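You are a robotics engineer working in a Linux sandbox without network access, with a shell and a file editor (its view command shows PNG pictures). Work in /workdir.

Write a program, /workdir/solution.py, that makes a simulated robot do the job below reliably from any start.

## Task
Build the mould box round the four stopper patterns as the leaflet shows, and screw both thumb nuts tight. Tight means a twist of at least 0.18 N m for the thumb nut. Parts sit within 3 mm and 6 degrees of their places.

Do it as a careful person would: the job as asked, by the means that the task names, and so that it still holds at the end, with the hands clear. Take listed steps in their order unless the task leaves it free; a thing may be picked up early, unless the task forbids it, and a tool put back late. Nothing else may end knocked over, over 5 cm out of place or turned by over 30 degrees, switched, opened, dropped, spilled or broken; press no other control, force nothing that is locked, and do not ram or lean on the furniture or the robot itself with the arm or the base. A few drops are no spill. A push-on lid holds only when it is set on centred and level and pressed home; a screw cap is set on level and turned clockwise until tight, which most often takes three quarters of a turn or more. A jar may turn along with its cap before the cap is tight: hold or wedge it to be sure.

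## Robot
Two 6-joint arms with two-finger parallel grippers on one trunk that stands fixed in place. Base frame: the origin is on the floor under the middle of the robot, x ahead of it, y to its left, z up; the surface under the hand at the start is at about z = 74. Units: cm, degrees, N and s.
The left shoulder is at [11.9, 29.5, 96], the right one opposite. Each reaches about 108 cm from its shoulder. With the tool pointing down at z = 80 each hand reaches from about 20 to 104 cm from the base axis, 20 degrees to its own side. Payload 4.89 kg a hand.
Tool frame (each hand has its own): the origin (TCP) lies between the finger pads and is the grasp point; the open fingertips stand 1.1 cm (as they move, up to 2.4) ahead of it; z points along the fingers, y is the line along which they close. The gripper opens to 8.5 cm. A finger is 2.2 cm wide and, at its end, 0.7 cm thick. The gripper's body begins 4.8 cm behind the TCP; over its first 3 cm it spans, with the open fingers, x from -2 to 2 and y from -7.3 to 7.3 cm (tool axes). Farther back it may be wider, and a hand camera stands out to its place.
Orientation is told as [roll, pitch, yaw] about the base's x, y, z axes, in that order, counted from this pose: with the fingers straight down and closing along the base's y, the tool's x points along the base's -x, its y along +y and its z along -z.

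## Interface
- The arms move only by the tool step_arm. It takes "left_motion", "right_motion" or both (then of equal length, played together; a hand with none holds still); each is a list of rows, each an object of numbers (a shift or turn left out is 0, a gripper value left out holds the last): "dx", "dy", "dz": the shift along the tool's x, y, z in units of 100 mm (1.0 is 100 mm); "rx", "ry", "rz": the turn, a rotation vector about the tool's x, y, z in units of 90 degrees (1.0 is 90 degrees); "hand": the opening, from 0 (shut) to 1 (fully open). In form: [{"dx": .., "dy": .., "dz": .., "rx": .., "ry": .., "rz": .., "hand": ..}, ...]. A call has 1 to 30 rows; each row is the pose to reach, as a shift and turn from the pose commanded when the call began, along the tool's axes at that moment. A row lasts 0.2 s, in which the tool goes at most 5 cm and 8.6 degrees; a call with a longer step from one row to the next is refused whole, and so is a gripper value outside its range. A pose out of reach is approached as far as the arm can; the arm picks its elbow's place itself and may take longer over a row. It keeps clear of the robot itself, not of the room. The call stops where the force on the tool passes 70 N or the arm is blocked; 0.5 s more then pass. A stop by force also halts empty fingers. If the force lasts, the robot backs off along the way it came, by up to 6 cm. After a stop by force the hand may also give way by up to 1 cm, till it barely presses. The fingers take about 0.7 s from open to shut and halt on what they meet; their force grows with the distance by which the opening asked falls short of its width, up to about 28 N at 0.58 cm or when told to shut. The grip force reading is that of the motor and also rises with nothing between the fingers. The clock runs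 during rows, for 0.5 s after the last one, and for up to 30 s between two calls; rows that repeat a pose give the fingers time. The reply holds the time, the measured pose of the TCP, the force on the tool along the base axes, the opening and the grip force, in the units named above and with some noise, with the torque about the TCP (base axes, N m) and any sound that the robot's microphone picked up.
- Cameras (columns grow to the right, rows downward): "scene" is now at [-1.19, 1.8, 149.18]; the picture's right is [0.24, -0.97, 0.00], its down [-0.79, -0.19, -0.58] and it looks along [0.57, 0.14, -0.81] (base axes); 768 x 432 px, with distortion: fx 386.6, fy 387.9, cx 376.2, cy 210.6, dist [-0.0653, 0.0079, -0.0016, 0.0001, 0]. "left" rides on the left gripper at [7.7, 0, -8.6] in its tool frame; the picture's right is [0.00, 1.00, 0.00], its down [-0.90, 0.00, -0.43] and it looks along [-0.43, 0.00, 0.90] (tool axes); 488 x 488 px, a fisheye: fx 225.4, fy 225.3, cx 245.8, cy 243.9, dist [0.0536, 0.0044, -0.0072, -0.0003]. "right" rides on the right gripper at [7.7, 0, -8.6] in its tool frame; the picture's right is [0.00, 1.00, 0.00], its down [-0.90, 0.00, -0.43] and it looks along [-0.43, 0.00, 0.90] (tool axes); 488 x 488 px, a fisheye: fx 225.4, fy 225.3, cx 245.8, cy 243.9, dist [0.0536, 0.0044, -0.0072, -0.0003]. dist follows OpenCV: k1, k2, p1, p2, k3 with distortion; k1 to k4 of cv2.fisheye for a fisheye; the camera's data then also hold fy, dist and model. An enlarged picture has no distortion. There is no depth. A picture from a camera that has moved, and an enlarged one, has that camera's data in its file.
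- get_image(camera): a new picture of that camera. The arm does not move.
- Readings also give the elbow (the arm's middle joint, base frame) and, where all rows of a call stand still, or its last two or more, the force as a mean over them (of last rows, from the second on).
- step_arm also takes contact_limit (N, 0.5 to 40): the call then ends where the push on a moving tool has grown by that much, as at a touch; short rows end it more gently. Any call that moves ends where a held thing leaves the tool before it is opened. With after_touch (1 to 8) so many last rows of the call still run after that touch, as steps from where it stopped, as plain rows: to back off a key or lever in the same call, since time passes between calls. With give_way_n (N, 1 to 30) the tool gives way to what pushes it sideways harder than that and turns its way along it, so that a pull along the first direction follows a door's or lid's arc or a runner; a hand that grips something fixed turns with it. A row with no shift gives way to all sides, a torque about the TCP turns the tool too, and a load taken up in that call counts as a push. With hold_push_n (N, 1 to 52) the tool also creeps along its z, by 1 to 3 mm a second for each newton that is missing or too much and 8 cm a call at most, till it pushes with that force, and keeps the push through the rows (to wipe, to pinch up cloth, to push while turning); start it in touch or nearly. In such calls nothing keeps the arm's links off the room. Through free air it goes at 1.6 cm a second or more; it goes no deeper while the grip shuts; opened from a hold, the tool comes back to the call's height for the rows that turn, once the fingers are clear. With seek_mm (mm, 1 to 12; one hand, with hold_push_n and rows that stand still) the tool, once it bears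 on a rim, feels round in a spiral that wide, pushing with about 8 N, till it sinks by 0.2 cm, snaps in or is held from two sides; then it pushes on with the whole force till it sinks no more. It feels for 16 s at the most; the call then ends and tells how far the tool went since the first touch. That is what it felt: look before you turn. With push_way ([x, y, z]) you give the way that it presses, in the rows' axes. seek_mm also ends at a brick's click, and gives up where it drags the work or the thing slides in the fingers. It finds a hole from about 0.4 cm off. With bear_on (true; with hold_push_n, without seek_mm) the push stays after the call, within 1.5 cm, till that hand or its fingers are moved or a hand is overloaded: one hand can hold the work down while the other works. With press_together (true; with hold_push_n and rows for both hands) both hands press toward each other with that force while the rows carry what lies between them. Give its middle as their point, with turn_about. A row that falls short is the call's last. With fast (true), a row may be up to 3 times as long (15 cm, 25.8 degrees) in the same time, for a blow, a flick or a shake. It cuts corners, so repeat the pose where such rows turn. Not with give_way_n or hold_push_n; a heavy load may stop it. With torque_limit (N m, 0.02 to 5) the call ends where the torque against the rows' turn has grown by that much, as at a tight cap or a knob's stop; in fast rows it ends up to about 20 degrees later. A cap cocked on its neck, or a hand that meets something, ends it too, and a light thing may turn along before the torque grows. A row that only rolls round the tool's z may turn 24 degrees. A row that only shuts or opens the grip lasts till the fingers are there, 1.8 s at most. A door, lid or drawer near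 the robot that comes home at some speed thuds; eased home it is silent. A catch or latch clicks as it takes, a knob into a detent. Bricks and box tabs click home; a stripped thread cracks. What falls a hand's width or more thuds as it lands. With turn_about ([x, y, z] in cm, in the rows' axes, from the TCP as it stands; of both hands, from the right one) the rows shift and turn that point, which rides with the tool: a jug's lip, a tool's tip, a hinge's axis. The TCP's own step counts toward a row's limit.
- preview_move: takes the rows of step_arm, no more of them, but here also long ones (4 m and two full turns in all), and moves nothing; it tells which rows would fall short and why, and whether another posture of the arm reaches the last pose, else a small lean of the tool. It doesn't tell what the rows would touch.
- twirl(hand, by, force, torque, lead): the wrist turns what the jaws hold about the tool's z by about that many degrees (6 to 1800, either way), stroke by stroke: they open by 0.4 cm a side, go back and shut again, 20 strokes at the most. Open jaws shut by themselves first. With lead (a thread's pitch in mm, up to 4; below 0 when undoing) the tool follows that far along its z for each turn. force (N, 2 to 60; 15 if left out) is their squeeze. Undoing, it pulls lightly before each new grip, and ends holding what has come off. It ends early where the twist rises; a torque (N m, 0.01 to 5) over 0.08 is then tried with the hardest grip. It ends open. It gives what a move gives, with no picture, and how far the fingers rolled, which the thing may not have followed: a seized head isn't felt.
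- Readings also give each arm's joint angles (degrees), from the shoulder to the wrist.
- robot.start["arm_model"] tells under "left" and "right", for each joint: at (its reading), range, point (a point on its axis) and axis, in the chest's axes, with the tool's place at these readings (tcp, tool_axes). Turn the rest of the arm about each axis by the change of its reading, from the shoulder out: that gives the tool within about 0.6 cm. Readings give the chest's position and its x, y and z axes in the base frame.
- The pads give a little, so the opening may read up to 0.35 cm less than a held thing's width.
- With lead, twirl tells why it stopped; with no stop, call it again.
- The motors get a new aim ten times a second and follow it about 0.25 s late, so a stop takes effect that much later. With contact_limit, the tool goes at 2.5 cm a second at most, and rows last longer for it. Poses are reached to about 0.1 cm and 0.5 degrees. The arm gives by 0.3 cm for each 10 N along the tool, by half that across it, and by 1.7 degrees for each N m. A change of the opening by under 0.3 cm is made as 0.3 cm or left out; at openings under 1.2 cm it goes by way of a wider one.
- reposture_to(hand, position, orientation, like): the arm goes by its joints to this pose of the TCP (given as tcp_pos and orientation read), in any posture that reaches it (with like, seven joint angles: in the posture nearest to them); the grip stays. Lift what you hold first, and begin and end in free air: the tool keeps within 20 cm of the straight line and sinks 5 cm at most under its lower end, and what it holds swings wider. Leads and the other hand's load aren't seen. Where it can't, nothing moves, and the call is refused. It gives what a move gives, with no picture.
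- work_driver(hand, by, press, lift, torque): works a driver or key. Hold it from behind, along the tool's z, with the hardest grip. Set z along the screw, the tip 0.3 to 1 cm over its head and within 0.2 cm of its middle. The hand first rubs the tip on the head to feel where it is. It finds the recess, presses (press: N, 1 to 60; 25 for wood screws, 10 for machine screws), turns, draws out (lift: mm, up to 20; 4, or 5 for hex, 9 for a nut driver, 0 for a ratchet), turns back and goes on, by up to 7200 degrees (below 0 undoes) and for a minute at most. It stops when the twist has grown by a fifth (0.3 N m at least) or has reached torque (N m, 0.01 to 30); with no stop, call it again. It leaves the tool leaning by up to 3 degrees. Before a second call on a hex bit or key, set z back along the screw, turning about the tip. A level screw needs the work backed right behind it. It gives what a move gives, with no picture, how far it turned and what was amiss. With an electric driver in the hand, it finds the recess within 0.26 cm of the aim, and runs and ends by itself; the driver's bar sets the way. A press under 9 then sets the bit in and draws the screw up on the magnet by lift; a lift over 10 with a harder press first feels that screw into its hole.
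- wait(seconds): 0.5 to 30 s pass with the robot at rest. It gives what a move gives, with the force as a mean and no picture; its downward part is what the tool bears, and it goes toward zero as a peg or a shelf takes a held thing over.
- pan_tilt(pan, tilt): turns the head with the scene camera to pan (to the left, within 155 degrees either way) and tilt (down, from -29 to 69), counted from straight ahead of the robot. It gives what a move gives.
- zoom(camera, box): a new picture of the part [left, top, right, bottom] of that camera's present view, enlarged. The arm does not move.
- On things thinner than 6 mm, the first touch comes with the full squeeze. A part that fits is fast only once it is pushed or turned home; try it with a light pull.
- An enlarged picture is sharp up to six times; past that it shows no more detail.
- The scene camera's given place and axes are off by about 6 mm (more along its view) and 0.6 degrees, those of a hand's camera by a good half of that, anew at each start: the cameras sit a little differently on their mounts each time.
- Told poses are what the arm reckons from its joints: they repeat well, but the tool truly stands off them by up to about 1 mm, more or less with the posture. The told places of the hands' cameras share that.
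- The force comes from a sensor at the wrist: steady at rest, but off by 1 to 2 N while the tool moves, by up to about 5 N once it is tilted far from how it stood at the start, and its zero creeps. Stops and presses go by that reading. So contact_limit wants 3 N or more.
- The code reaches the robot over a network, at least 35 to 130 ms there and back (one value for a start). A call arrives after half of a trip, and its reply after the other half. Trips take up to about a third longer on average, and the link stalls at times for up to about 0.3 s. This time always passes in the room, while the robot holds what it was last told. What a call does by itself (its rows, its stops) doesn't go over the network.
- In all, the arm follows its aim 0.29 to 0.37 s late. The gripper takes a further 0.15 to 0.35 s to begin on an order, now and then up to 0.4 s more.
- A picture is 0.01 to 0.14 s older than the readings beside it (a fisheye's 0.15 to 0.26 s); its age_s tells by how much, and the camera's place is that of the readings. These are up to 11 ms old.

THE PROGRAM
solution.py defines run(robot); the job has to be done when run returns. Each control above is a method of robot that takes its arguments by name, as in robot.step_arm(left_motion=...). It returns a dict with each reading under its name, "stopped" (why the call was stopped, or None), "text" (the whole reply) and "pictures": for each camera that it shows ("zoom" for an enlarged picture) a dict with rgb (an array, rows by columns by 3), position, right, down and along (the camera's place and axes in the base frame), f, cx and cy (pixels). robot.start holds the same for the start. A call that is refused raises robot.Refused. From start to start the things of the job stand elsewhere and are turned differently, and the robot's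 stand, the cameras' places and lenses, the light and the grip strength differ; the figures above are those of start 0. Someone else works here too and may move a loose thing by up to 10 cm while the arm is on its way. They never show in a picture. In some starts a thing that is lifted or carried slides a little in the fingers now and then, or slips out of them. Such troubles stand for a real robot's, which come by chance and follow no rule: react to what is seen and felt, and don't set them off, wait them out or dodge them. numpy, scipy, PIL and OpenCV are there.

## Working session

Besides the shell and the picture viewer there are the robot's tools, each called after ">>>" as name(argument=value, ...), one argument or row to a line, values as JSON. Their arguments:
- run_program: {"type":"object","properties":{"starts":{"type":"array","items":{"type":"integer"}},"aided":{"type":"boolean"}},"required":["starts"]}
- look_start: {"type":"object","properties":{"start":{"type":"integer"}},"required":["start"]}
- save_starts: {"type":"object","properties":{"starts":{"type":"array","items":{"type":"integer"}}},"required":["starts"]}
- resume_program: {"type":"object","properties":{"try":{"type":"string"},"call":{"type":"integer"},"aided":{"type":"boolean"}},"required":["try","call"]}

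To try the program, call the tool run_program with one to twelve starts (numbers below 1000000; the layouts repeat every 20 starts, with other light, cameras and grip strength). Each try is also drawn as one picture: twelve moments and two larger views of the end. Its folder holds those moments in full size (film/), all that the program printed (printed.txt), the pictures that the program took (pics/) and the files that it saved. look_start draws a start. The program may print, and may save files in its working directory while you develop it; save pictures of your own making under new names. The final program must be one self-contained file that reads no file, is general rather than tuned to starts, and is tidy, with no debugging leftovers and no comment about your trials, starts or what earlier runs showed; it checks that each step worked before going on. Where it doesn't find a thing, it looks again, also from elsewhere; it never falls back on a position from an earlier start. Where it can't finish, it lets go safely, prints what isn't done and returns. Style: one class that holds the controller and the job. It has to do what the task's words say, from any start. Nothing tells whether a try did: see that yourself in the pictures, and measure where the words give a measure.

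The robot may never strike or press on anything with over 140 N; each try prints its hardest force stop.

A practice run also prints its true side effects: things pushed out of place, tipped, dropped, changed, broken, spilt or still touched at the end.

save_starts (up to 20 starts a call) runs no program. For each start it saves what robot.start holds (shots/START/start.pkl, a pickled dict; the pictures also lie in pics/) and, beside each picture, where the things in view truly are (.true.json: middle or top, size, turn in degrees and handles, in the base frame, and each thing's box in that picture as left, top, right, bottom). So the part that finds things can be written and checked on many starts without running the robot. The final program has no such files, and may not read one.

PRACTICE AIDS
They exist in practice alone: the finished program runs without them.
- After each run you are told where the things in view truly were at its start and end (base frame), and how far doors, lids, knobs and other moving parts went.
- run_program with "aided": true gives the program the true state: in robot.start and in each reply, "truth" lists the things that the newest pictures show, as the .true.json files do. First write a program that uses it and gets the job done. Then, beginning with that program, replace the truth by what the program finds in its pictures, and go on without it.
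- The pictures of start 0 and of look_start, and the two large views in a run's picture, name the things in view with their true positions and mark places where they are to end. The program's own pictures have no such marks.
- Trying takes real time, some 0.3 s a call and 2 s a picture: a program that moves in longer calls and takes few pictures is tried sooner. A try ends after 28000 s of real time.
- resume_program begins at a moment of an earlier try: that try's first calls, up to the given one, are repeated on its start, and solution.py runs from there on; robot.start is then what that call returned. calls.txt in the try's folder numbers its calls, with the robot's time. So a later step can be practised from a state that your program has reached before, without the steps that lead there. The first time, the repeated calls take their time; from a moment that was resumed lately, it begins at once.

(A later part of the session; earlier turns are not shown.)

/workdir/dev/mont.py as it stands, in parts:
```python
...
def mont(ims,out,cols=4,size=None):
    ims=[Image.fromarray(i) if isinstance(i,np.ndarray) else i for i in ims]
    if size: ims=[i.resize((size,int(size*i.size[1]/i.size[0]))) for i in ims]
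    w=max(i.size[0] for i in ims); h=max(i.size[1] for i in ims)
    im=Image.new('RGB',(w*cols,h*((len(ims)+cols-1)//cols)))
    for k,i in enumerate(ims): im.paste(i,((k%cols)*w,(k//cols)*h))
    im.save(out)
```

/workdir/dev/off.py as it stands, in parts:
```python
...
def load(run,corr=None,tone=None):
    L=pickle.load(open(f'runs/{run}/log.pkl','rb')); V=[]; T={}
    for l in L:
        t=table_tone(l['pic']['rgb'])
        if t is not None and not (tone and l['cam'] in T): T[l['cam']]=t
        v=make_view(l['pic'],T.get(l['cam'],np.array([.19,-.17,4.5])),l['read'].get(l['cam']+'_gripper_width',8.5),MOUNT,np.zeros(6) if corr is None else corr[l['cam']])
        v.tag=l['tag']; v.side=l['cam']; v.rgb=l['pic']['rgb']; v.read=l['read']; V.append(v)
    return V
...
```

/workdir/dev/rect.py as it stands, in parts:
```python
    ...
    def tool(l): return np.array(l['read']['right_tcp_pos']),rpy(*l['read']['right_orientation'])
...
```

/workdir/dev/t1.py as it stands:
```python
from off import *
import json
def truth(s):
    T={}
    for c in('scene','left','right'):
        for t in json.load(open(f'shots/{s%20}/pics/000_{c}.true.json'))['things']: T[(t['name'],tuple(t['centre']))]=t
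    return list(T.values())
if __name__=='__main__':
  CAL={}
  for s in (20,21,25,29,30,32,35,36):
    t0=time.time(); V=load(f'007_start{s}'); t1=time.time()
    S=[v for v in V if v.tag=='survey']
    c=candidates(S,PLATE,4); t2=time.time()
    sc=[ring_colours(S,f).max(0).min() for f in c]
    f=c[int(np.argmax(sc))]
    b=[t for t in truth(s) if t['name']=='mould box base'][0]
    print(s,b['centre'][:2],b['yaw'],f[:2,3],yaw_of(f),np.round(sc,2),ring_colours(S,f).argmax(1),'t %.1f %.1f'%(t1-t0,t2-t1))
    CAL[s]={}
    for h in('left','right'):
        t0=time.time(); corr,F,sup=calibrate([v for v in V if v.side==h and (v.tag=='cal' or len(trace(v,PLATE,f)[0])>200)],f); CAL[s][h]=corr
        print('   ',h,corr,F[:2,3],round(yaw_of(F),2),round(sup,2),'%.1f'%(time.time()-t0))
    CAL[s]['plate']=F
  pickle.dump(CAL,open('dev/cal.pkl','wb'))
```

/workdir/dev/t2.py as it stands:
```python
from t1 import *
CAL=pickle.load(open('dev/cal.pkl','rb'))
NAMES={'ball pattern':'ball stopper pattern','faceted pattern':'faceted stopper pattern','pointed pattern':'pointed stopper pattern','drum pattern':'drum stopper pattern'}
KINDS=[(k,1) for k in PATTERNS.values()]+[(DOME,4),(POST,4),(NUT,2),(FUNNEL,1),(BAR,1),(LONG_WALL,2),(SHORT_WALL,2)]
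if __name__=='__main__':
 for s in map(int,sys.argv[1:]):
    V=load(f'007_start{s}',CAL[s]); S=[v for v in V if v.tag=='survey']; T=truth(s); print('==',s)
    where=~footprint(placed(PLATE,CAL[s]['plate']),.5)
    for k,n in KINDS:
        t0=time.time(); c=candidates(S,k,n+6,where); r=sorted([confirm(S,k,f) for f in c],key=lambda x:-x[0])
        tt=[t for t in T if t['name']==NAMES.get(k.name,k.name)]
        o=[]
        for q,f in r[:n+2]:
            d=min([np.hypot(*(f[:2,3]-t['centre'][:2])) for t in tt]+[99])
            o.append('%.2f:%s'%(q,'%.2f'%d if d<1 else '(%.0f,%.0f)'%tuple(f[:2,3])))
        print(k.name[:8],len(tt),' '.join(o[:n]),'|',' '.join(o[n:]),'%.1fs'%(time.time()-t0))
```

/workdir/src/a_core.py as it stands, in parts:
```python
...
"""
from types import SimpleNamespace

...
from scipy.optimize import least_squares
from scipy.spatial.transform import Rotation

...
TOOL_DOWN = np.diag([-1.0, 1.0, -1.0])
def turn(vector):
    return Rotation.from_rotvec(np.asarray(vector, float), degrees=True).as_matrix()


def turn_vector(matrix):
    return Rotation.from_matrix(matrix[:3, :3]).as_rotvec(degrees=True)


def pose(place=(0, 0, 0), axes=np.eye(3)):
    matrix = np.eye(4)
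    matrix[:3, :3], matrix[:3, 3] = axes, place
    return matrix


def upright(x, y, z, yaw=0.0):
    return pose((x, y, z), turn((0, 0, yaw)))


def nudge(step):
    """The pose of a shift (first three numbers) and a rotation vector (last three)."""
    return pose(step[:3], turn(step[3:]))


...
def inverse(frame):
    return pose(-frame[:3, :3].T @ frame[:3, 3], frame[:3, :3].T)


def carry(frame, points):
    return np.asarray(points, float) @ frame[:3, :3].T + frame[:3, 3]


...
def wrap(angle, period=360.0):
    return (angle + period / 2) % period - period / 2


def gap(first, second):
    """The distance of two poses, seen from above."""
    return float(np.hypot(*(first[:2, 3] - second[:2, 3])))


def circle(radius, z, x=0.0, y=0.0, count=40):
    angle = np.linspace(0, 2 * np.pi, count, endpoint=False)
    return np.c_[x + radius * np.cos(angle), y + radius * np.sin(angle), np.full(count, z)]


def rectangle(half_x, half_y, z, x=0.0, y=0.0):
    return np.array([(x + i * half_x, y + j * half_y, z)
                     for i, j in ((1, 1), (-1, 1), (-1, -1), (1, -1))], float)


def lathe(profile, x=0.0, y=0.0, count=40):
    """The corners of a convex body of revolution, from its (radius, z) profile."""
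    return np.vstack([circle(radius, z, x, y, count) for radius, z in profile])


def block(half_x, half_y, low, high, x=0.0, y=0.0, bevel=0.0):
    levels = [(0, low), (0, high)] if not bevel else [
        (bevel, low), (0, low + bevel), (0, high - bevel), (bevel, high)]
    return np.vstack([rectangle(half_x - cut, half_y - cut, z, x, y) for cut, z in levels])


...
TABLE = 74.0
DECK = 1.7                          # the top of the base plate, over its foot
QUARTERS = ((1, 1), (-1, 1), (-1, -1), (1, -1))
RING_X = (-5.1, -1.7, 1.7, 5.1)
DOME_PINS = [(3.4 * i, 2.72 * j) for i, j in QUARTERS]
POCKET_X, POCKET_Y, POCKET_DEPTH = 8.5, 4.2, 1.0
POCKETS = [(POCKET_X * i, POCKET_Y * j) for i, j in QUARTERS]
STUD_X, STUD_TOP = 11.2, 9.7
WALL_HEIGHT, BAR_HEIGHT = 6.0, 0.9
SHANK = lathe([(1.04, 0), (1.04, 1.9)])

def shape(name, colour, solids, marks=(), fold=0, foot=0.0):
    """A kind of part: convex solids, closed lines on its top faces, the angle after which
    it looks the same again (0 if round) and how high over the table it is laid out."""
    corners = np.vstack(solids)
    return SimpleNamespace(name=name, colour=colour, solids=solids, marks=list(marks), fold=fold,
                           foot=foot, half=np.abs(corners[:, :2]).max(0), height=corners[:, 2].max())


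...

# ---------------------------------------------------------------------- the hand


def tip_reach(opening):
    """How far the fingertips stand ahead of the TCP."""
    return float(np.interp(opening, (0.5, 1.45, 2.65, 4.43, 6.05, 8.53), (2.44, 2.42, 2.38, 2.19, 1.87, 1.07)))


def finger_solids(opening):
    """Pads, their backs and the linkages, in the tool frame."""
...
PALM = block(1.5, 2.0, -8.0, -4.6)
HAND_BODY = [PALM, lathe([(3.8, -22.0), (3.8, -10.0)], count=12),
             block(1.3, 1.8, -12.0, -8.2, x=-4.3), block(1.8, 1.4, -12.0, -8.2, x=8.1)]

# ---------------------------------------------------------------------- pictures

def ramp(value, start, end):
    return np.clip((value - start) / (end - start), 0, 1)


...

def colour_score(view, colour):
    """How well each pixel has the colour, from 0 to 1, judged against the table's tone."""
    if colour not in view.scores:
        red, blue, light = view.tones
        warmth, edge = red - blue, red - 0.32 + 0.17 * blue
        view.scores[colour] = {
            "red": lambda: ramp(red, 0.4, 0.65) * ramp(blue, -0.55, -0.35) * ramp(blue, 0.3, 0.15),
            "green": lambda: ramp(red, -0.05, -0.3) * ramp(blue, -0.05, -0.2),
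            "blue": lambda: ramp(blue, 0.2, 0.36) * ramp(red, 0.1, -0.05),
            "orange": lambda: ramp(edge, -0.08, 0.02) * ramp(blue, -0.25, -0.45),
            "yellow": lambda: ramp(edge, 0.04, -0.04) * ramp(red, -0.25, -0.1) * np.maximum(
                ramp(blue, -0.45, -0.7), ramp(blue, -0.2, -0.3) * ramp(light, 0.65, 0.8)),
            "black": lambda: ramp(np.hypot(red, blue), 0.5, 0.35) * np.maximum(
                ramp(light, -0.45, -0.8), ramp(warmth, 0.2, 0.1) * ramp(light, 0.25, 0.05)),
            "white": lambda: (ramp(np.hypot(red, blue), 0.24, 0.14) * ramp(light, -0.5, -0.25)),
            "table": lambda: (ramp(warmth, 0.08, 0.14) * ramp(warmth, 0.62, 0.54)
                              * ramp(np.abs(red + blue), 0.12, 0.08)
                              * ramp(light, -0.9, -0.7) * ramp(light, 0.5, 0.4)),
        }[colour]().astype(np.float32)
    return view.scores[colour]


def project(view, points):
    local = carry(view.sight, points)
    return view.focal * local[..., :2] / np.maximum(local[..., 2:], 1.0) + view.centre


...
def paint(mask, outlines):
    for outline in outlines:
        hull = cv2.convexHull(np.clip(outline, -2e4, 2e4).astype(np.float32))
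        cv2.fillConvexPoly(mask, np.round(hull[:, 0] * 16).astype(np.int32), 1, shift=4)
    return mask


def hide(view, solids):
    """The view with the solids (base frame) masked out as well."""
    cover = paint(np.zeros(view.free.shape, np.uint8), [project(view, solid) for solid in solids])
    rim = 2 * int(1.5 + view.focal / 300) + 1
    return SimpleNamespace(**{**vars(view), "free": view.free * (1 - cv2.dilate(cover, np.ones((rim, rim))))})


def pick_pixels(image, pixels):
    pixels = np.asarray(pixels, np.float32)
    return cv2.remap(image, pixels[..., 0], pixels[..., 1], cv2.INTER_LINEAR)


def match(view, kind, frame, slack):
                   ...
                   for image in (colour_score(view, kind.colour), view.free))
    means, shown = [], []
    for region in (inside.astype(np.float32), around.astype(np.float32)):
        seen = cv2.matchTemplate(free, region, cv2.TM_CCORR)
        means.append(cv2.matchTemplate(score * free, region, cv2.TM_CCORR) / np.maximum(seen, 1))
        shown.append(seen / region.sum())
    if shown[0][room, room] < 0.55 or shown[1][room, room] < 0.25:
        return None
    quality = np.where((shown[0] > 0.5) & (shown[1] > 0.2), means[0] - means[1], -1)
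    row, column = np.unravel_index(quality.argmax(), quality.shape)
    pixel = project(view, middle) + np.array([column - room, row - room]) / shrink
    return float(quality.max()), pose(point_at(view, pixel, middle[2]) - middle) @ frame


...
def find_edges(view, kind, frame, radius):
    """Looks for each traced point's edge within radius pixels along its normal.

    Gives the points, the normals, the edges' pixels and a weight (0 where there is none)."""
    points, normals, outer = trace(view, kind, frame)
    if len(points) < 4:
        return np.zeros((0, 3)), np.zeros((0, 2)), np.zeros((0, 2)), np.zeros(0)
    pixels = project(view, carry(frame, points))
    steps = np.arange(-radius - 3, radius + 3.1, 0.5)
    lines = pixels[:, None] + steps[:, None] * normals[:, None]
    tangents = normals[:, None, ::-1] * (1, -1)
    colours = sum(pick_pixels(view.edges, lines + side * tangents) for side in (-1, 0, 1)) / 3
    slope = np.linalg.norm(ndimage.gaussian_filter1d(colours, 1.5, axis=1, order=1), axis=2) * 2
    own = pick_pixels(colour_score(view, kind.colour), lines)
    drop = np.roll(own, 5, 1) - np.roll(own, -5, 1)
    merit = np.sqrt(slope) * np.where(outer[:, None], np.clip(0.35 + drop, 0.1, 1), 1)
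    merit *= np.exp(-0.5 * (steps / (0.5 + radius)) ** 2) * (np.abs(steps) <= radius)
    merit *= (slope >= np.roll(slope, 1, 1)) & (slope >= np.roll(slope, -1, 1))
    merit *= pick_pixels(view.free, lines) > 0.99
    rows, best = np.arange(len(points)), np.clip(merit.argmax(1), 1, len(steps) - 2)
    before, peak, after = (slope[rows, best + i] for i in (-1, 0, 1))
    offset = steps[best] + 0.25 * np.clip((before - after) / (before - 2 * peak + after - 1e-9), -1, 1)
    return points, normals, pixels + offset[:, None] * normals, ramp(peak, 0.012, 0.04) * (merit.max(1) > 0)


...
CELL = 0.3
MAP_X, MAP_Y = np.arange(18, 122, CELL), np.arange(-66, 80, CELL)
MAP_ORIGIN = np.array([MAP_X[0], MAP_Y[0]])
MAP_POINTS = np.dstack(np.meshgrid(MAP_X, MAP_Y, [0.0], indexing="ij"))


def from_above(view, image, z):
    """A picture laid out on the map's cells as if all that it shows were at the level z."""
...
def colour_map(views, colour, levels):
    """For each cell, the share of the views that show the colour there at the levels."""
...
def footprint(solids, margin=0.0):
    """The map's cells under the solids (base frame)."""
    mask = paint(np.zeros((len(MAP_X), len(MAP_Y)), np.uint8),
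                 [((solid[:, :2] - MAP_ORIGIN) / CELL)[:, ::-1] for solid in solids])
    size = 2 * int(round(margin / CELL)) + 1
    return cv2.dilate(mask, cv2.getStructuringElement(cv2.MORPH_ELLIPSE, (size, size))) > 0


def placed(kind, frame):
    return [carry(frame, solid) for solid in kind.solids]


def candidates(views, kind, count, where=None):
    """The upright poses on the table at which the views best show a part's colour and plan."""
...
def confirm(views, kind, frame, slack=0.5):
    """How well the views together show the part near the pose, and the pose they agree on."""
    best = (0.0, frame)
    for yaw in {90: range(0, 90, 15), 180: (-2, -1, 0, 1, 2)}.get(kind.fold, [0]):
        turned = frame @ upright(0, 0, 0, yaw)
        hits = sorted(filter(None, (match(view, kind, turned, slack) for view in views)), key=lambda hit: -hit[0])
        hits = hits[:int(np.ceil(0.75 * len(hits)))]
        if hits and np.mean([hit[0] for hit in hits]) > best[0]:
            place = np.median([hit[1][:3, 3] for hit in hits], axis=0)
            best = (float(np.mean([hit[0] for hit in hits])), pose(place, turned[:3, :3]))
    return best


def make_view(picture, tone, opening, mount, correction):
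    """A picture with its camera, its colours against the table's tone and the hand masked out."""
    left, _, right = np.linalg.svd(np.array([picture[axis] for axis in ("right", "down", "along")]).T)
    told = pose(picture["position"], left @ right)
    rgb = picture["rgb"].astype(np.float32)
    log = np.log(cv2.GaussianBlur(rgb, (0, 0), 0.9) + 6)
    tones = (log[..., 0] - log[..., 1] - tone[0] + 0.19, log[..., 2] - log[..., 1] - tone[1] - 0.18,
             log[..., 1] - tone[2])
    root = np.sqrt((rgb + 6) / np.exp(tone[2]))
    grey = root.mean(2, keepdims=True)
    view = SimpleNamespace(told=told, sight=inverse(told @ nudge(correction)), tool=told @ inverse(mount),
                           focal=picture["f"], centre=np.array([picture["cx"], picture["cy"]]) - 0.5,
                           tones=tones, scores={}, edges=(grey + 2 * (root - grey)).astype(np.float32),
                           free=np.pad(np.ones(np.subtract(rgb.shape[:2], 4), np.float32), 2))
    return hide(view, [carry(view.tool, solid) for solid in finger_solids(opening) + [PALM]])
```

View /workdir/view/a.png

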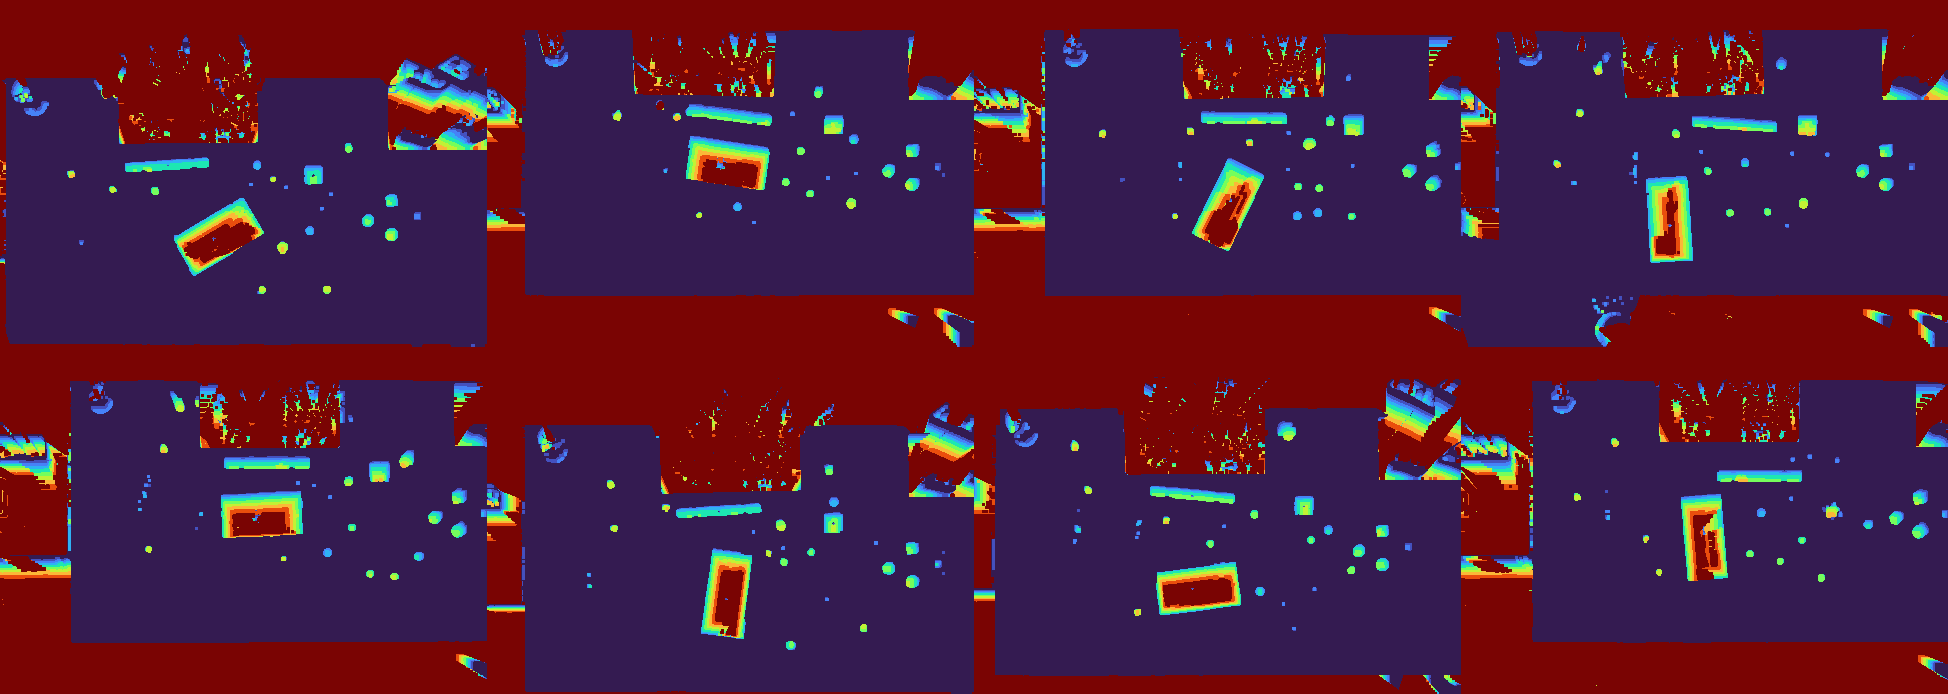

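```bash
cd /workdir && python - <<'E'
s=open('src/a_core.py').read()
# --- kit
a=s.index('def shape(name'); b=s.index('# ---------------------------------------------------------------------- the hand')
s=s[:a]+'''def shape(name, colour, solids, marks=(), fold=0, foot=0.0, pinch=(0, 0, 0)):
    """A kind of part, made of convex solids and of closed lines on its top faces.

    After fold degrees it looks the same again (0 if round), and it is laid out foot cm over
    the table. pinch tells how wide it is where it is gripped, how high up that is, and how
    far the fingertips reach past there."""
    corners = np.vstack(solids)
    return SimpleNamespace(name=name, colour=colour, solids=solids, marks=list(marks), fold=fold, foot=foot,
                           width=pinch[0], waist=pinch[1], bite=pinch[2],
                           half=np.abs(corners[:, :2]).max(0), height=corners[:, 2].max())


def octagon(profile):
    return lathe(profile, count=8) @ turn((0, 0, 22.5))


PLATE = shape("base plate", "white", [block(12.77, 6.77, 0, DECK)], fold=180, marks=(
    [circle(1.345, DECK, x) for x in RING_X] + [rectangle(1.15, 1.15, DECK, x, y) for x, y in POCKETS]))
STUDS = shape("studs", "white", [lathe([(0.3, DECK), (0.3, STUD_TOP)], i * STUD_X, count=12) for i in (-1, 1)])
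PATTERNS = {
    "red": shape("ball pattern", "red", pinch=(2.72, 3.1, 1.1), solids=[SHANK, lathe(
        [(1.36 * np.sin(a), 3.1 + 1.36 * np.cos(a)) for a in np.linspace(0.05, 2.6, 16)])]),
    "yellow": shape("faceted pattern", "yellow", pinch=(2.6, 3.1, 1.1), fold=45, solids=[
        SHANK, octagon([(0.95, 1.9), (1.41, 2.55), (1.41, 3.75), (0.72, 4.5)])]),
    "green": shape("pointed pattern", "green", pinch=(2.62, 2.7, 1.1), solids=[SHANK, lathe(
        [(0.9, 1.9), (1.22, 2.17), (1.3, 2.6), (1.2, 3.2), (0.8, 4.07), (0.2, 5.0)])]),
    "blue": shape("drum pattern", "blue", pinch=(2.68, 2.9, 1.1), solids=[SHANK, lathe(
        [(1.04, 1.85), (1.34, 2.05), (1.34, 3.65), (1.15, 3.9)])]),
}
DOME = shape("locating dome", "yellow", pinch=(1.4, 0.8, 0.45), solids=[
    lathe([(0.7, 0), (0.7, 1.25), (0.52, 1.66), (0.15, 1.82)])])
POST = shape("corner post", "black", pinch=(1.98, 5.7, 1.2), fold=90, solids=[block(0.49, 0.49, 0, 6.95)] + [
    block(0.37, 0.37, 0, 6.95, 0.61 * i, 0.61 * j, bevel=0.1) for i, j in QUARTERS])
LONG_WALL = shape("long wall", "white", [block(7.93, 0.2, 0, WALL_HEIGHT, bevel=0.06)],
                  pinch=(0.4, 4.9, 1.1), fold=180, foot=0.5)
SHORT_WALL = shape("short wall", "white", [block(3.65, 0.2, 0, WALL_HEIGHT, bevel=0.06)],
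                   pinch=(0.4, 5.3, 0.7), fold=180, foot=0.5)
BAR = shape("clamp bar", "blue", [block(12.8, 1.4, 0, BAR_HEIGHT)], pinch=(2.8, 0.45, 0.8), fold=180, foot=1.1)
NUT = shape("thumb nut", "yellow", pinch=(2.7, 0.95, 0.6), marks=[circle(0.43, 1.45)], solids=[
    lathe([(0.75, 0), (0.75, 0.45)]), lathe([(1.36, 0.47), (1.36, 1.4), (1.31, 1.45)])])
FUNNEL = shape("funnel", "orange", pinch=(4.4, 3.8, 1.0), solids=[
    lathe([(0.58, 0), (0.58, 1.3)]), lathe([(1.1, 1.3), (2.2, 3.3), (2.2, 4.3)])])
RACK = shape("rack", "table", [block(10.0, 6.4, 0, 1.9)], fold=180)
LOOSE_KINDS = [BAR, LONG_WALL, SHORT_WALL, FUNNEL, *PATTERNS.values(), NUT, POST, DOME]


def make_seats(colours):
    """The places on the plate in the leaflet's order, given the colours of its rings.

    A seat's pose is that of the gripped part, with the fingers closing along its y. It may
    be turned by the turns. The part is caught depth cm over it, the hand keeps aside of
    the part's axis by that much along the plate's y, and it may lean if it is roomy."""
    def seat(kind, x, y, z, depth, yaw=0.0, turns=(0, 180), aside=0.0, roomy=False):
        return SimpleNamespace(kind=kind, pose=upright(x, y, z, yaw), depth=depth, turns=turns,
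                               aside=aside, roomy=roomy, filled=False)

    rim = DECK + WALL_HEIGHT
    top = rim + BAR_HEIGHT
    return ([seat(PATTERNS[colour], x, 0, DECK, 1.05, 22.5 * (colour == "yellow"))
             for colour, x in zip(colours, RING_X)]
            + [seat(DOME, x, y, DECK, 0.7, 90, aside=0.4 * np.sign(y)) for x, y in DOME_PINS]
            + [seat(POST, x, y, DECK - POCKET_DEPTH, POCKET_DEPTH, turns=range(0, 360, 90)) for x, y in POCKETS]
            + [seat(LONG_WALL, 0, i * POCKET_Y, DECK, POST.height - POCKET_DEPTH, roomy=True) for i in (-1, 1)]
            + [seat(SHORT_WALL, i * POCKET_X, 0, DECK, POST.height - POCKET_DEPTH, 90, roomy=True) for i in (-1, 1)]
            + [seat(BAR, 0, 0, rim, STUD_TOP - rim, roomy=True)]
            + [seat(NUT, i * STUD_X, 0, top, STUD_TOP - top, turns=range(0, 360, 30)) for i in (-1, 1)]
            + [seat(FUNNEL, 0, 0, top - 1.3, 1.3, turns=range(0, 360, 30), roomy=True)])


'''+s[b:]
s=s.replace("# ---------------------------------------------------------------------- the hand\n\n","# ---------------------------------------------------------------------- the arms\n\nSIDES = {\"left\": 1, \"right\": -1}\nWIDE_OPEN = 8.5\n\n")
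a=s.index('# ---------------------------------------------------------------------- pictures')
s=s[:a].rstrip('\n')+'''
MOUNT_TILT = np.radians(25.5)


def edge_points(solid, spacing=1.0):
    """Points along the edges of a convex solid."""
    edges = {tuple(sorted(pair)) for face in ConvexHull(solid).simplices for pair in combinations(face, 2)}
    points = np.vstack([np.linspace(solid[i], solid[j], int(np.linalg.norm(solid[i] - solid[j]) / spacing) + 2)
                        for i, j in edges])
    return points[np.unique(np.round(points / (0.6 * spacing)), axis=0, return_index=True)[1]]


@lru_cache(maxsize=None)
def hand_points(opening):
    return np.vstack([edge_points(solid, 0.9) for solid in finger_solids(opening)]
                     + [edge_points(solid, 2.5) for solid in HAND_BODY])


def hand_pose(place, yaw, lean=0.0):
    """The tool pointing down, with its fingertips swung ahead about their closing line by lean."""
    return pose(place, turn((0, 0, yaw)) @ turn((0, -lean, 0)) @ TOOL_DOWN)


def posture(side, tool):
    """How the arm stands with the tool at a pose: what is left of its reach and of its wrist's
    roll, the tool's yaw counted on from the arm's heading, and the wrist's joints."""
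    shoulder = np.array([6.0, 42.0 * SIDES[side], 96.0])
    wrist = tool[:3, 3] - 24.2 * tool[:3, 2]
    out = wrist - shoulder
    heading = np.arctan2(out[1], out[0]) + SIDES[side] * np.arcsin(13.4 / max(np.hypot(*out[:2]), 13.4))
    across = np.array([-np.sin(heading), np.cos(heading), 0.0])
    link = np.cross(across, tool[:3, 2]) * -1
    link /= np.linalg.norm(link)
    forearm = wrist - 10 * link + 13.4 * SIDES[side] * across
    span = np.linalg.norm(forearm - shoulder)
    roll = np.degrees(np.arccos(np.clip(-link @ tool[:3, 0], -1, 1)))
    twist = wrap(np.degrees(np.arctan2(-tool[0, 1], tool[1, 1]) - heading))
    return SimpleNamespace(reach=min(81.7 - span, span - 21), roll=175 - max(roll, abs(twist)),
                           yaw=np.degrees(heading) + twist, joints=np.array([wrist, wrist - 10 * link, forearm]))


def reachable(side, tool):
    arm = posture(side, tool)
    return arm.reach > 1.0 and arm.roll > 8


def between(side, start, goal, stride=4.4):
    """Poses from start to goal, a row apart, that keep the wrist's roll within its range."""
    yaws = [posture(side, tool).yaw for tool in (start, goal)]
    swings = [turn_vector(turn((0, 0, -yaw)) @ tool[:3, :3] @ TOOL_DOWN) for yaw, tool in zip(yaws, (start, goal))]
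    shift, swing = goal[:3, 3] - start[:3, 3], swings[1] - swings[0]
    count = int(max(np.linalg.norm(shift) / stride, np.hypot(yaws[1] - yaws[0], np.linalg.norm(swing)) / 7.8)) + 1
    return [pose(start[:3, 3] + share * shift, turn((0, 0, yaws[0] + share * (yaws[1] - yaws[0])))
                 @ turn(swings[0] + share * swing) @ TOOL_DOWN) for share in np.arange(1, count + 1) / count]


def pinch_pose(kind, yaw, lean, aside=0.0):
    """The tool's pose in the frame of a part that it grips."""
    corner = 0.7 * np.clip(lean / 30, -1, 1)
    pad = np.array([corner + aside, 0, tip_reach(kind.width) - kind.bite])
    return hand_pose((0, 0, kind.waist), yaw, lean) @ pose(-pad)


'''+s[a:]
s=s.replace('from types import SimpleNamespace','from functools import lru_cache\nfrom itertools import combinations\nfrom types import SimpleNamespace').replace('from scipy.spatial.transform','from scipy.spatial import ConvexHull\nfrom scipy.spatial.transform')
s=s.replace("    link = np.cross(across, tool[:3, 2]) * -1\n","    link = np.cross(tool[:3, 2], across)\n")
s=s.replace("MOUNT_TILT = np.radians(25.5)\n","")
# table class with smoothness
s=s.replace('''* ramp(light, -0.9, -0.7) * ramp(light, 0.5, 0.4)),''','''* ramp(light, -0.9, -0.7) * ramp(light, 0.5, 0.4) * ramp(roughness(light), 0.13, 0.08)),''')
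s=s.replace('''def colour_score(view''','''def roughness(image):
    return np.sqrt(np.maximum(cv2.blur(image * image, (5, 5)) - cv2.blur(image, (5, 5)) ** 2, 0))


def colour_score(view''')
# hide -> cover
a=s.index('def hide(view'); b=s.index('def pick_pixels')
s=s[:a]+'''def cover(view, solids):
    """The pixels that the solids (base frame) cover, with a small rim."""
    outlines = [project(view, solid) for solid in solids if carry(view.sight, solid)[:, 2].min() > 1]
    rim = 2 * int(1.5 + view.focal / 300) + 1
    return cv2.dilate(paint(np.zeros(view.free.shape, np.uint8), outlines), np.ones((rim, rim)))


def hide(view, solids):
    """The view with the solids masked out as well."""
    return SimpleNamespace(**{**vars(view), "free": view.free * (1 - cover(view, solids))})


'''+s[b:]
s=s.replace('''    colours = sum(pick_pixels(view.edges, lines + side * tangents) for side in (-1, 0, 1)) / 3
''','''    root = np.sqrt(sum(pick_pixels(view.rgb, lines + side * tangents) + 6.0 for side in (-1, 0, 1)) / 3 / view.light)
    colours = 2 * root - root.mean(2, keepdims=True)
''')
a=s.index('def make_view(')
s=s[:a]+'''def carve(views, known):
    """The height of what stands on the table besides the known solids, and where the table shows.

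    A place is empty down to the lowest level through which the views see the table. What
    hides the table up to its far edge is a leaflet that leans back, and then comes the wall."""
    height = np.full((len(MAP_X), len(MAP_Y)), 8.5, np.float32)
    bare = [np.maximum(colour_score(view, "table"), cover(view, known)) * view.free for view in views]
    for z in (6.0, 4.6, 3.2, 2.2, 1.2, 0.0):
        clear = sum(from_above(view, image, TABLE + z) for view, image in zip(views, bare))
        seen = sum(from_above(view, view.free, TABLE + z) for view in views)
        height[clear > np.clip(0.35 * seen, 0.5, 2.2)] = z
    height = ndimage.grey_opening(height, 3)
    patches, _ = ndimage.label(ndimage.binary_opening(height == 0, np.ones((7, 7))))
    table = patches == np.bincount(patches[patches > 0]).argmax()
    far = np.where(table, MAP_X[:, None], -np.inf).max(0)
    behind = MAP_X[:, None] - np.maximum(far, 60)
    height = np.where(behind > 0, np.clip(2.6 * behind, 8.5, 29), height)
    height[MAP_X > np.percentile(far[far > 0], 85) + CELL] = 60
    return height, table


def relief(height, solids):
    """For each of the LEVELS, how far each cell is from anything that rises over the level below."""
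    height = height.copy()
    for solid in solids:
        height[footprint([solid]) & (height < solid[:, 2].max() - TABLE)] = solid[:, 2].max() - TABLE
    return np.array([CELL * (cv2.distanceTransform((height <= level).astype(np.uint8), cv2.DIST_L2, 5) - 0.5)
                     for level in np.r_[0.1, LEVELS[:-1]]])


def clearance(ranges, points):
    """How far each point keeps off the things in a relief."""
    rows, columns = np.clip(np.round((points[:, :2] - MAP_ORIGIN) / CELL), 0, np.subtract(ranges.shape[1:], 1)).astype(int).T
    return np.maximum(ranges[:, rows, columns], points[:, 2] - TABLE - LEVELS[:, None]).min(0)


def arm_clearance(ranges, side, tool, points):
    """How far the wrist and the points (tool frame) keep off the things in a relief."""
    return min(clearance(ranges, carry(tool, points)).min(), clearance(ranges, posture(side, tool).joints).min() - 6)


def make_view(picture, tone, opening, mount, correction):
    """A picture with its camera, its colours against the table's tone and the hand masked out."""
    told = camera_pose(picture)
    log = np.log(cv2.GaussianBlur(picture["rgb"].astype(np.float32), (0, 0), 0.9) + 6)
    tones = (log[..., 0] - log[..., 1] - float(tone[0]) + 0.19, log[..., 2] - log[..., 1] - float(tone[1]) - 0.18,
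             log[..., 1] - float(tone[2]))
    view = SimpleNamespace(told=told, sight=inverse(told @ nudge(correction)), tool=told @ inverse(mount),
                           focal=picture["f"], centre=np.array([picture["cx"], picture["cy"]]) - 0.5,
                           rgb=picture["rgb"], light=np.exp(tone[2]), tones=tones, scores={},
                           free=np.pad(np.ones(np.subtract(log.shape[:2], 4), np.uint8), 2))
    return hide(view, [carry(view.tool, solid) for solid in finger_solids(opening) + [PALM]])


def camera_pose(picture):
    left, _, right = np.linalg.svd(np.array([picture[axis] for axis in ("right", "down", "along")]).T)
    return pose(picture["position"], left @ right)
'''
s=s.replace("np.subtract(log.shape[:2], 4), np.uint8), 2))","np.subtract(log.shape[:2], 4), np.float32), 2))")
s=s.replace("MAP_POINTS = np.dstack(np.meshgrid(MAP_X, MAP_Y, [0.0], indexing=\"ij\"))\n","LEVELS = np.array([1.3, 2.3, 3.3, 4.7, 6.1, 7.1, 8.6, 9.8, 11, 13, 15, 17, 20, 23, 26, 29, 60])\n")
s=s.replace("for yaw in {90: range(0, 90, 15), 180: (-2, -1, 0, 1, 2)}.get(kind.fold, [0]):","for yaw in {45: range(-18, 19, 9), 90: range(-45, 45, 15), 180: (-2, -1, 0, 1, 2)}.get(kind.fold, [0]):")
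s+='''

def find_parts(views, wanted, taken):
    """The loose parts that the views show outside the taken solids, the likeliest of each kind first."""
    bare = colour_map(views, "table", [TABLE])
    parts, where = [], ~footprint(taken, 0.5)
    for kind in LOOSE_KINDS:
        found = []
        for frame in candidates(views, kind, wanted[kind.name] + 6, where) if wanted[kind.name] else []:
            quality, frame = confirm(views, kind, frame)
            solids = placed(kind, frame)
            around = footprint(solids, 3.0) & ~footprint(solids, 1.0)
            quality *= 0.5 + 0.5 * ramp(bare[around].sum() / max(around.sum(), 1), 0.1, 0.45)
            if quality > 0.3:
                found.append(SimpleNamespace(kind=kind, pose=frame, quality=quality, misses=0))
        found.sort(key=lambda part: -part.quality)
        for part in found[:wanted[kind.name]]:
            where &= ~footprint(placed(kind, part.pose), 0.7)
            parts.append(part)
        for view in views:
            view.scores.pop(kind.colour, None)
    return parts


def find_rack(parts):
    """The pose of the rack, which holds two long walls in a row each and the short ones in a third."""
    long = [part.pose for part in parts if part.kind is LONG_WALL]
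    short = [part.pose for part in parts if part.kind is SHORT_WALL]
    if not long or not short:
        return None
    middle = min(long, key=lambda frame: gap(frame, short[0]))
    return pose((*middle[:2, 3], TABLE), middle[:3, :3])
'''
open('src/a_core.py','w').write(s)
E
cat > dev/t5.py <<'E'
from t2 import *
from collections import Counter
WANT=Counter(s.kind.name for s in make_seats(list(PATTERNS)))
if __name__=='__main__':
  out=[]; R={}
  for s in (20,21,25,29,30,32,35,36):
    V=load(f'007_start{s}',CAL[s]); S=[v for v in V if v.tag=='survey']; T=truth(s)
    t=time.time(); plate=placed(PLATE,CAL[s]['plate'])+placed(STUDS,CAL[s]['plate'])
    parts=find_parts(S,WANT,plate); t1=time.time()
    known=plate+[x for p in parts for x in placed(p.kind,p.pose)]+placed(RACK,find_rack(parts))
    H,tab=carve(S,known); t2=time.time(); rg=relief(H,known); t3=time.time()
    o=[]
    for p in parts:
        d=min([np.hypot(*(p.pose[:2,3]-t['centre'][:2])) for t in T if t['name']==NAMES.get(p.kind.name,p.kind.name)]+[99])
        o.append('%s%.2f%s'%(p.kind.name[:3],p.quality,'' if d<.6 else '(%.0f,%.0f)'%tuple(p.pose[:2,3])))
    print(s,' '.join(o),'%.1f %.1f %.1f'%(t1-t,t2-t1,t3-t2))
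    im=cv2.applyColorMap(np.clip(H*8+(H>0)*30,0,255).astype(np.uint8),cv2.COLORMAP_TURBO)[...,::-1].copy()
    im[footprint(known)]=255
    out.append(np.ascontiguousarray(im[::-1,::-1])); R[s]=(H,parts,known)
  mont(out,'view/a.png',cols=4)
E
python dev/t5.py
```

```text
20 cla0.93(72,30) lon0.81 lon0.73 sho0.77(59,42) sho0.73 fun0.91(47,-5) bal0.92 fac0.91 poi0.83 dru0.88 thu0.91(53,-13) thu0.89(72,3) cor0.84 cor0.82 cor0.81 cor0.46(19,-53) loc0.64 loc0.63 loc0.63(90,67) loc0.62 6.3 0.2 0.0
21 cla0.94(87,7) lon0.82 lon0.79 sho0.79(75,33) sho0.77 fun0.91(60,-29) bal0.89 fac0.92 poi0.78 dru0.86 thu0.86(60,5) thu0.85(80,-30) cor0.82 cor0.80 cor0.79 cor0.76 loc0.54 loc0.54 loc0.54 loc0.53(103,59) 6.1 0.2 0.0
25 cla0.93(86,-1) lon0.76 lon0.73 sho0.79(78,22) sho0.78 fun0.93(78,-21) bal0.89 fac0.90 poi0.79 dru0.84 thu0.85(58,-23) thu0.81(57,-17) cor0.85 cor0.84 cor0.84 cor0.83 loc0.56 loc0.55(103,50) loc0.55 loc0.54(103,51) 5.7 0.2 0.0
29 cla0.93(84,-2) lon0.84 lon0.83 sho0.80 sho0.79(77,32) fun0.92(60,-23) bal0.91 fac0.91 poi0.81 dru0.86 thu0.88(73,-5) thu0.77(102,-16) cor0.81 cor0.79 cor0.79 cor0.78 loc0.66 loc0.62 loc0.59 loc0.56(103,59) 5.9 0.2 0.0
30 cla0.94(87,-0) lon0.85 lon0.72 sho0.81 sho0.80 fun0.90(87,-42) bal0.91 fac0.88 poi0.80 dru0.87 thu0.88(59,-46) thu0.87(60,-18) cor0.84 cor0.84 cor0.83 cor0.73 loc0.58(100,-25) loc0.57 loc0.56(103,50) loc0.53 6.0 0.2 0.0
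32 cla0.95(73,10) lon0.84 lon0.73 sho0.72 sho0.72(62,37) fun0.92(68,-9) bal0.92 fac0.86 poi0.83 dru0.87 thu0.90(75,-24) thu0.80(32,-11) cor0.85 cor0.83 cor0.83 cor0.80 loc0.63 loc0.62 loc0.62 loc0.61 6.2 0.2 0.0
35 cla0.93(77,14) lon0.80 lon0.73 sho0.81(71,35) sho0.74 fun0.86(95,-15) bal0.89 fac0.92 poi0.80 dru0.85 thu0.89(67,-26) thu0.89(49,-6) cor0.83 cor0.83 cor0.81 cor0.81 loc0.56 loc0.53(95,62) loc0.53 loc0.53 5.9 0.2 0.0
36 cla0.93(83,-9) lon0.78 lon0.77 sho0.82 sho0.81(78,22) fun0.92(72,-31) bal0.89 fac0.90 poi0.81 dru0.87 thu0.88(69,-42) thu0.87(72,-10) cor0.85 cor0.82 cor0.82 cor0.72 loc0.57 loc0.56(103,49) loc0.55 loc0.55 5.9 0.2 0.0
```

View /workdir/view/a.png

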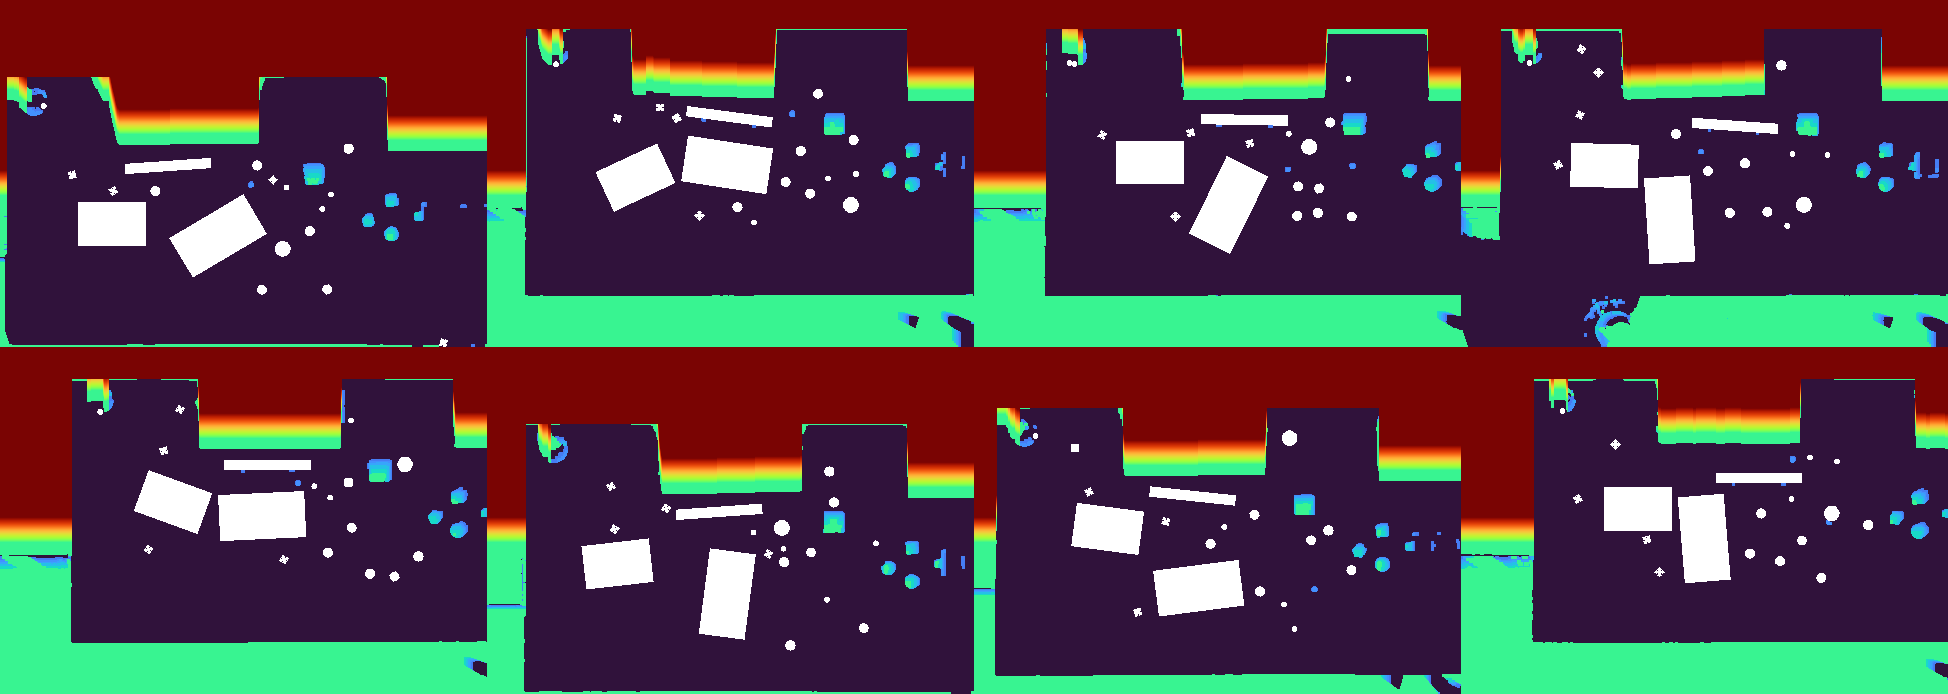

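```bash
cd /workdir && sed -i 's/means\[0\] - means\[1\], -1)/means[0] - 1.8 * means[1], -1)/' src/a_core.py && python dev/t5.py; cat runs/006_start0/log.txt | grep -i -m12 'grip\|contact\|touch'; grep -n "" runs/005_start0/printed.txt | tail -8 | cut -c1-200
```

```text
20 cla0.91(72,30) lon0.81 lon0.71 sho0.77(59,42) sho0.72 fun0.88(47,-5) bal0.91 fac0.90 poi0.82 dru0.87 thu0.89(53,-13) thu0.88(72,3) cor0.81 cor0.78 cor0.77 loc0.64 loc0.63 loc0.62 loc0.62 6.0 0.2 0.0
21 cla0.93(87,7) lon0.79 lon0.77 sho0.78(75,33) sho0.77 fun0.89(60,-29) bal0.89 fac0.90 poi0.78 dru0.86 thu0.85(60,5) thu0.85(80,-30) cor0.81 cor0.72 cor0.66 cor0.65 loc0.54 loc0.54 loc0.54 loc0.52 5.8 0.2 0.0
25 cla0.92(86,-1) lon0.73 lon0.71 sho0.79(78,22) sho0.78 fun0.90(78,-21) bal0.88 fac0.89 poi0.79 dru0.84 thu0.84(58,-23) thu0.80(57,-17) cor0.84 cor0.81 cor0.81 cor0.80 loc0.56 loc0.55 loc0.54 loc0.50 5.4 0.2 0.0
29 cla0.92(84,-2) lon0.84 lon0.79 sho0.80 sho0.78(77,32) fun0.90(60,-23) bal0.90 fac0.89 poi0.81 dru0.86 thu0.87(73,-5) thu0.76(102,-16) cor0.75 cor0.72 cor0.72 cor0.68 loc0.66 loc0.62 loc0.59 loc0.55 5.5 0.2 0.0
30 cla0.92(87,-0) lon0.82 lon0.69 sho0.79 sho0.79 fun0.84(87,-42) bal0.90 fac0.87 poi0.80 dru0.87 thu0.87(59,-46) thu0.86(60,-18) cor0.82 cor0.78 cor0.77 cor0.64 loc0.58(100,-25) loc0.57 loc0.53 loc0.52 6.0 0.2 0.0
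32 cla0.93(73,10) lon0.83 lon0.72 sho0.72 sho0.71(62,37) fun0.89(68,-8) bal0.91 fac0.86 poi0.83 dru0.87 thu0.90(75,-24) thu0.79(32,-11) cor0.79 cor0.78 cor0.76 cor0.74 loc0.63 loc0.62 loc0.62 loc0.61 6.2 0.2 0.0
35 cla0.91(77,14) lon0.78 lon0.72 sho0.80(71,35) sho0.67 fun0.81(95,-15) bal0.89 fac0.90 poi0.80 dru0.85 thu0.88(49,-6) thu0.87(67,-26) cor0.78 cor0.77 cor0.75 cor0.71 loc0.56 loc0.53 loc0.53 loc0.51 6.1 0.2 0.0
36 cla0.91(83,-9) lon0.76 lon0.73 sho0.81 sho0.80(78,22) fun0.90(72,-31) bal0.89 fac0.89 poi0.80 dru0.87 thu0.87(69,-42) thu0.86(72,-10) cor0.82 cor0.78 cor0.75 cor0.57 loc0.57 loc0.55 loc0.54 loc0.53 5.9 0.2 0.0
grip 8.5 8.53 0.1 [-1.2, -0.2, -0.4]
grip 6 6.05 0.1 [0.5, -0.1, -0.3]
grip 4.4 4.43 0.1 [-0.5, 0.5, -0.7]
grip 2.6 2.65 0.0 [0.7, 0.1, -0.2]
grip 1.4 1.45 0.0 [-0.4, 0.1, -0.6]
grip 0.4 0.48 0.1 [0.3, -0.2, -0.6]
grip 1 0.92 0.0 [0.3, -0.5, -0.6]
grip 5.5 5.48 0.0 [0.3, -0.4, -0.4]
grip 0 2.6 27.9 [0.6, 0.0, -0.7]
grip 4 3.99 0.0 [0.6, 0.3, -0.4]
grip 0 2.65 27.4 [0.3, 0.9, 1.1]
grip 4 4.07 0.0 [0.1, 0.1, 0.4]
39:x6 47.5 [49.38, -7.52, 85.78] [0.0, -0.1, -0.4] [0.0, -0.4, -0.4] None 
40:x-6 48.6 [55.38, -7.52, 85.78] [0.0, 0.1, -0.3] [0.0, 0.2, 0.0] None 
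41:0.5 4.2 0.1 50.7
42:0.3 2.52 0.1 52.0
43:0.15 1.32 0.1 53.4
44:0 0.0 21.8 54.7
45:0.3 2.6 0.1 56.2
46:1 8.53 0.0 58.1
```

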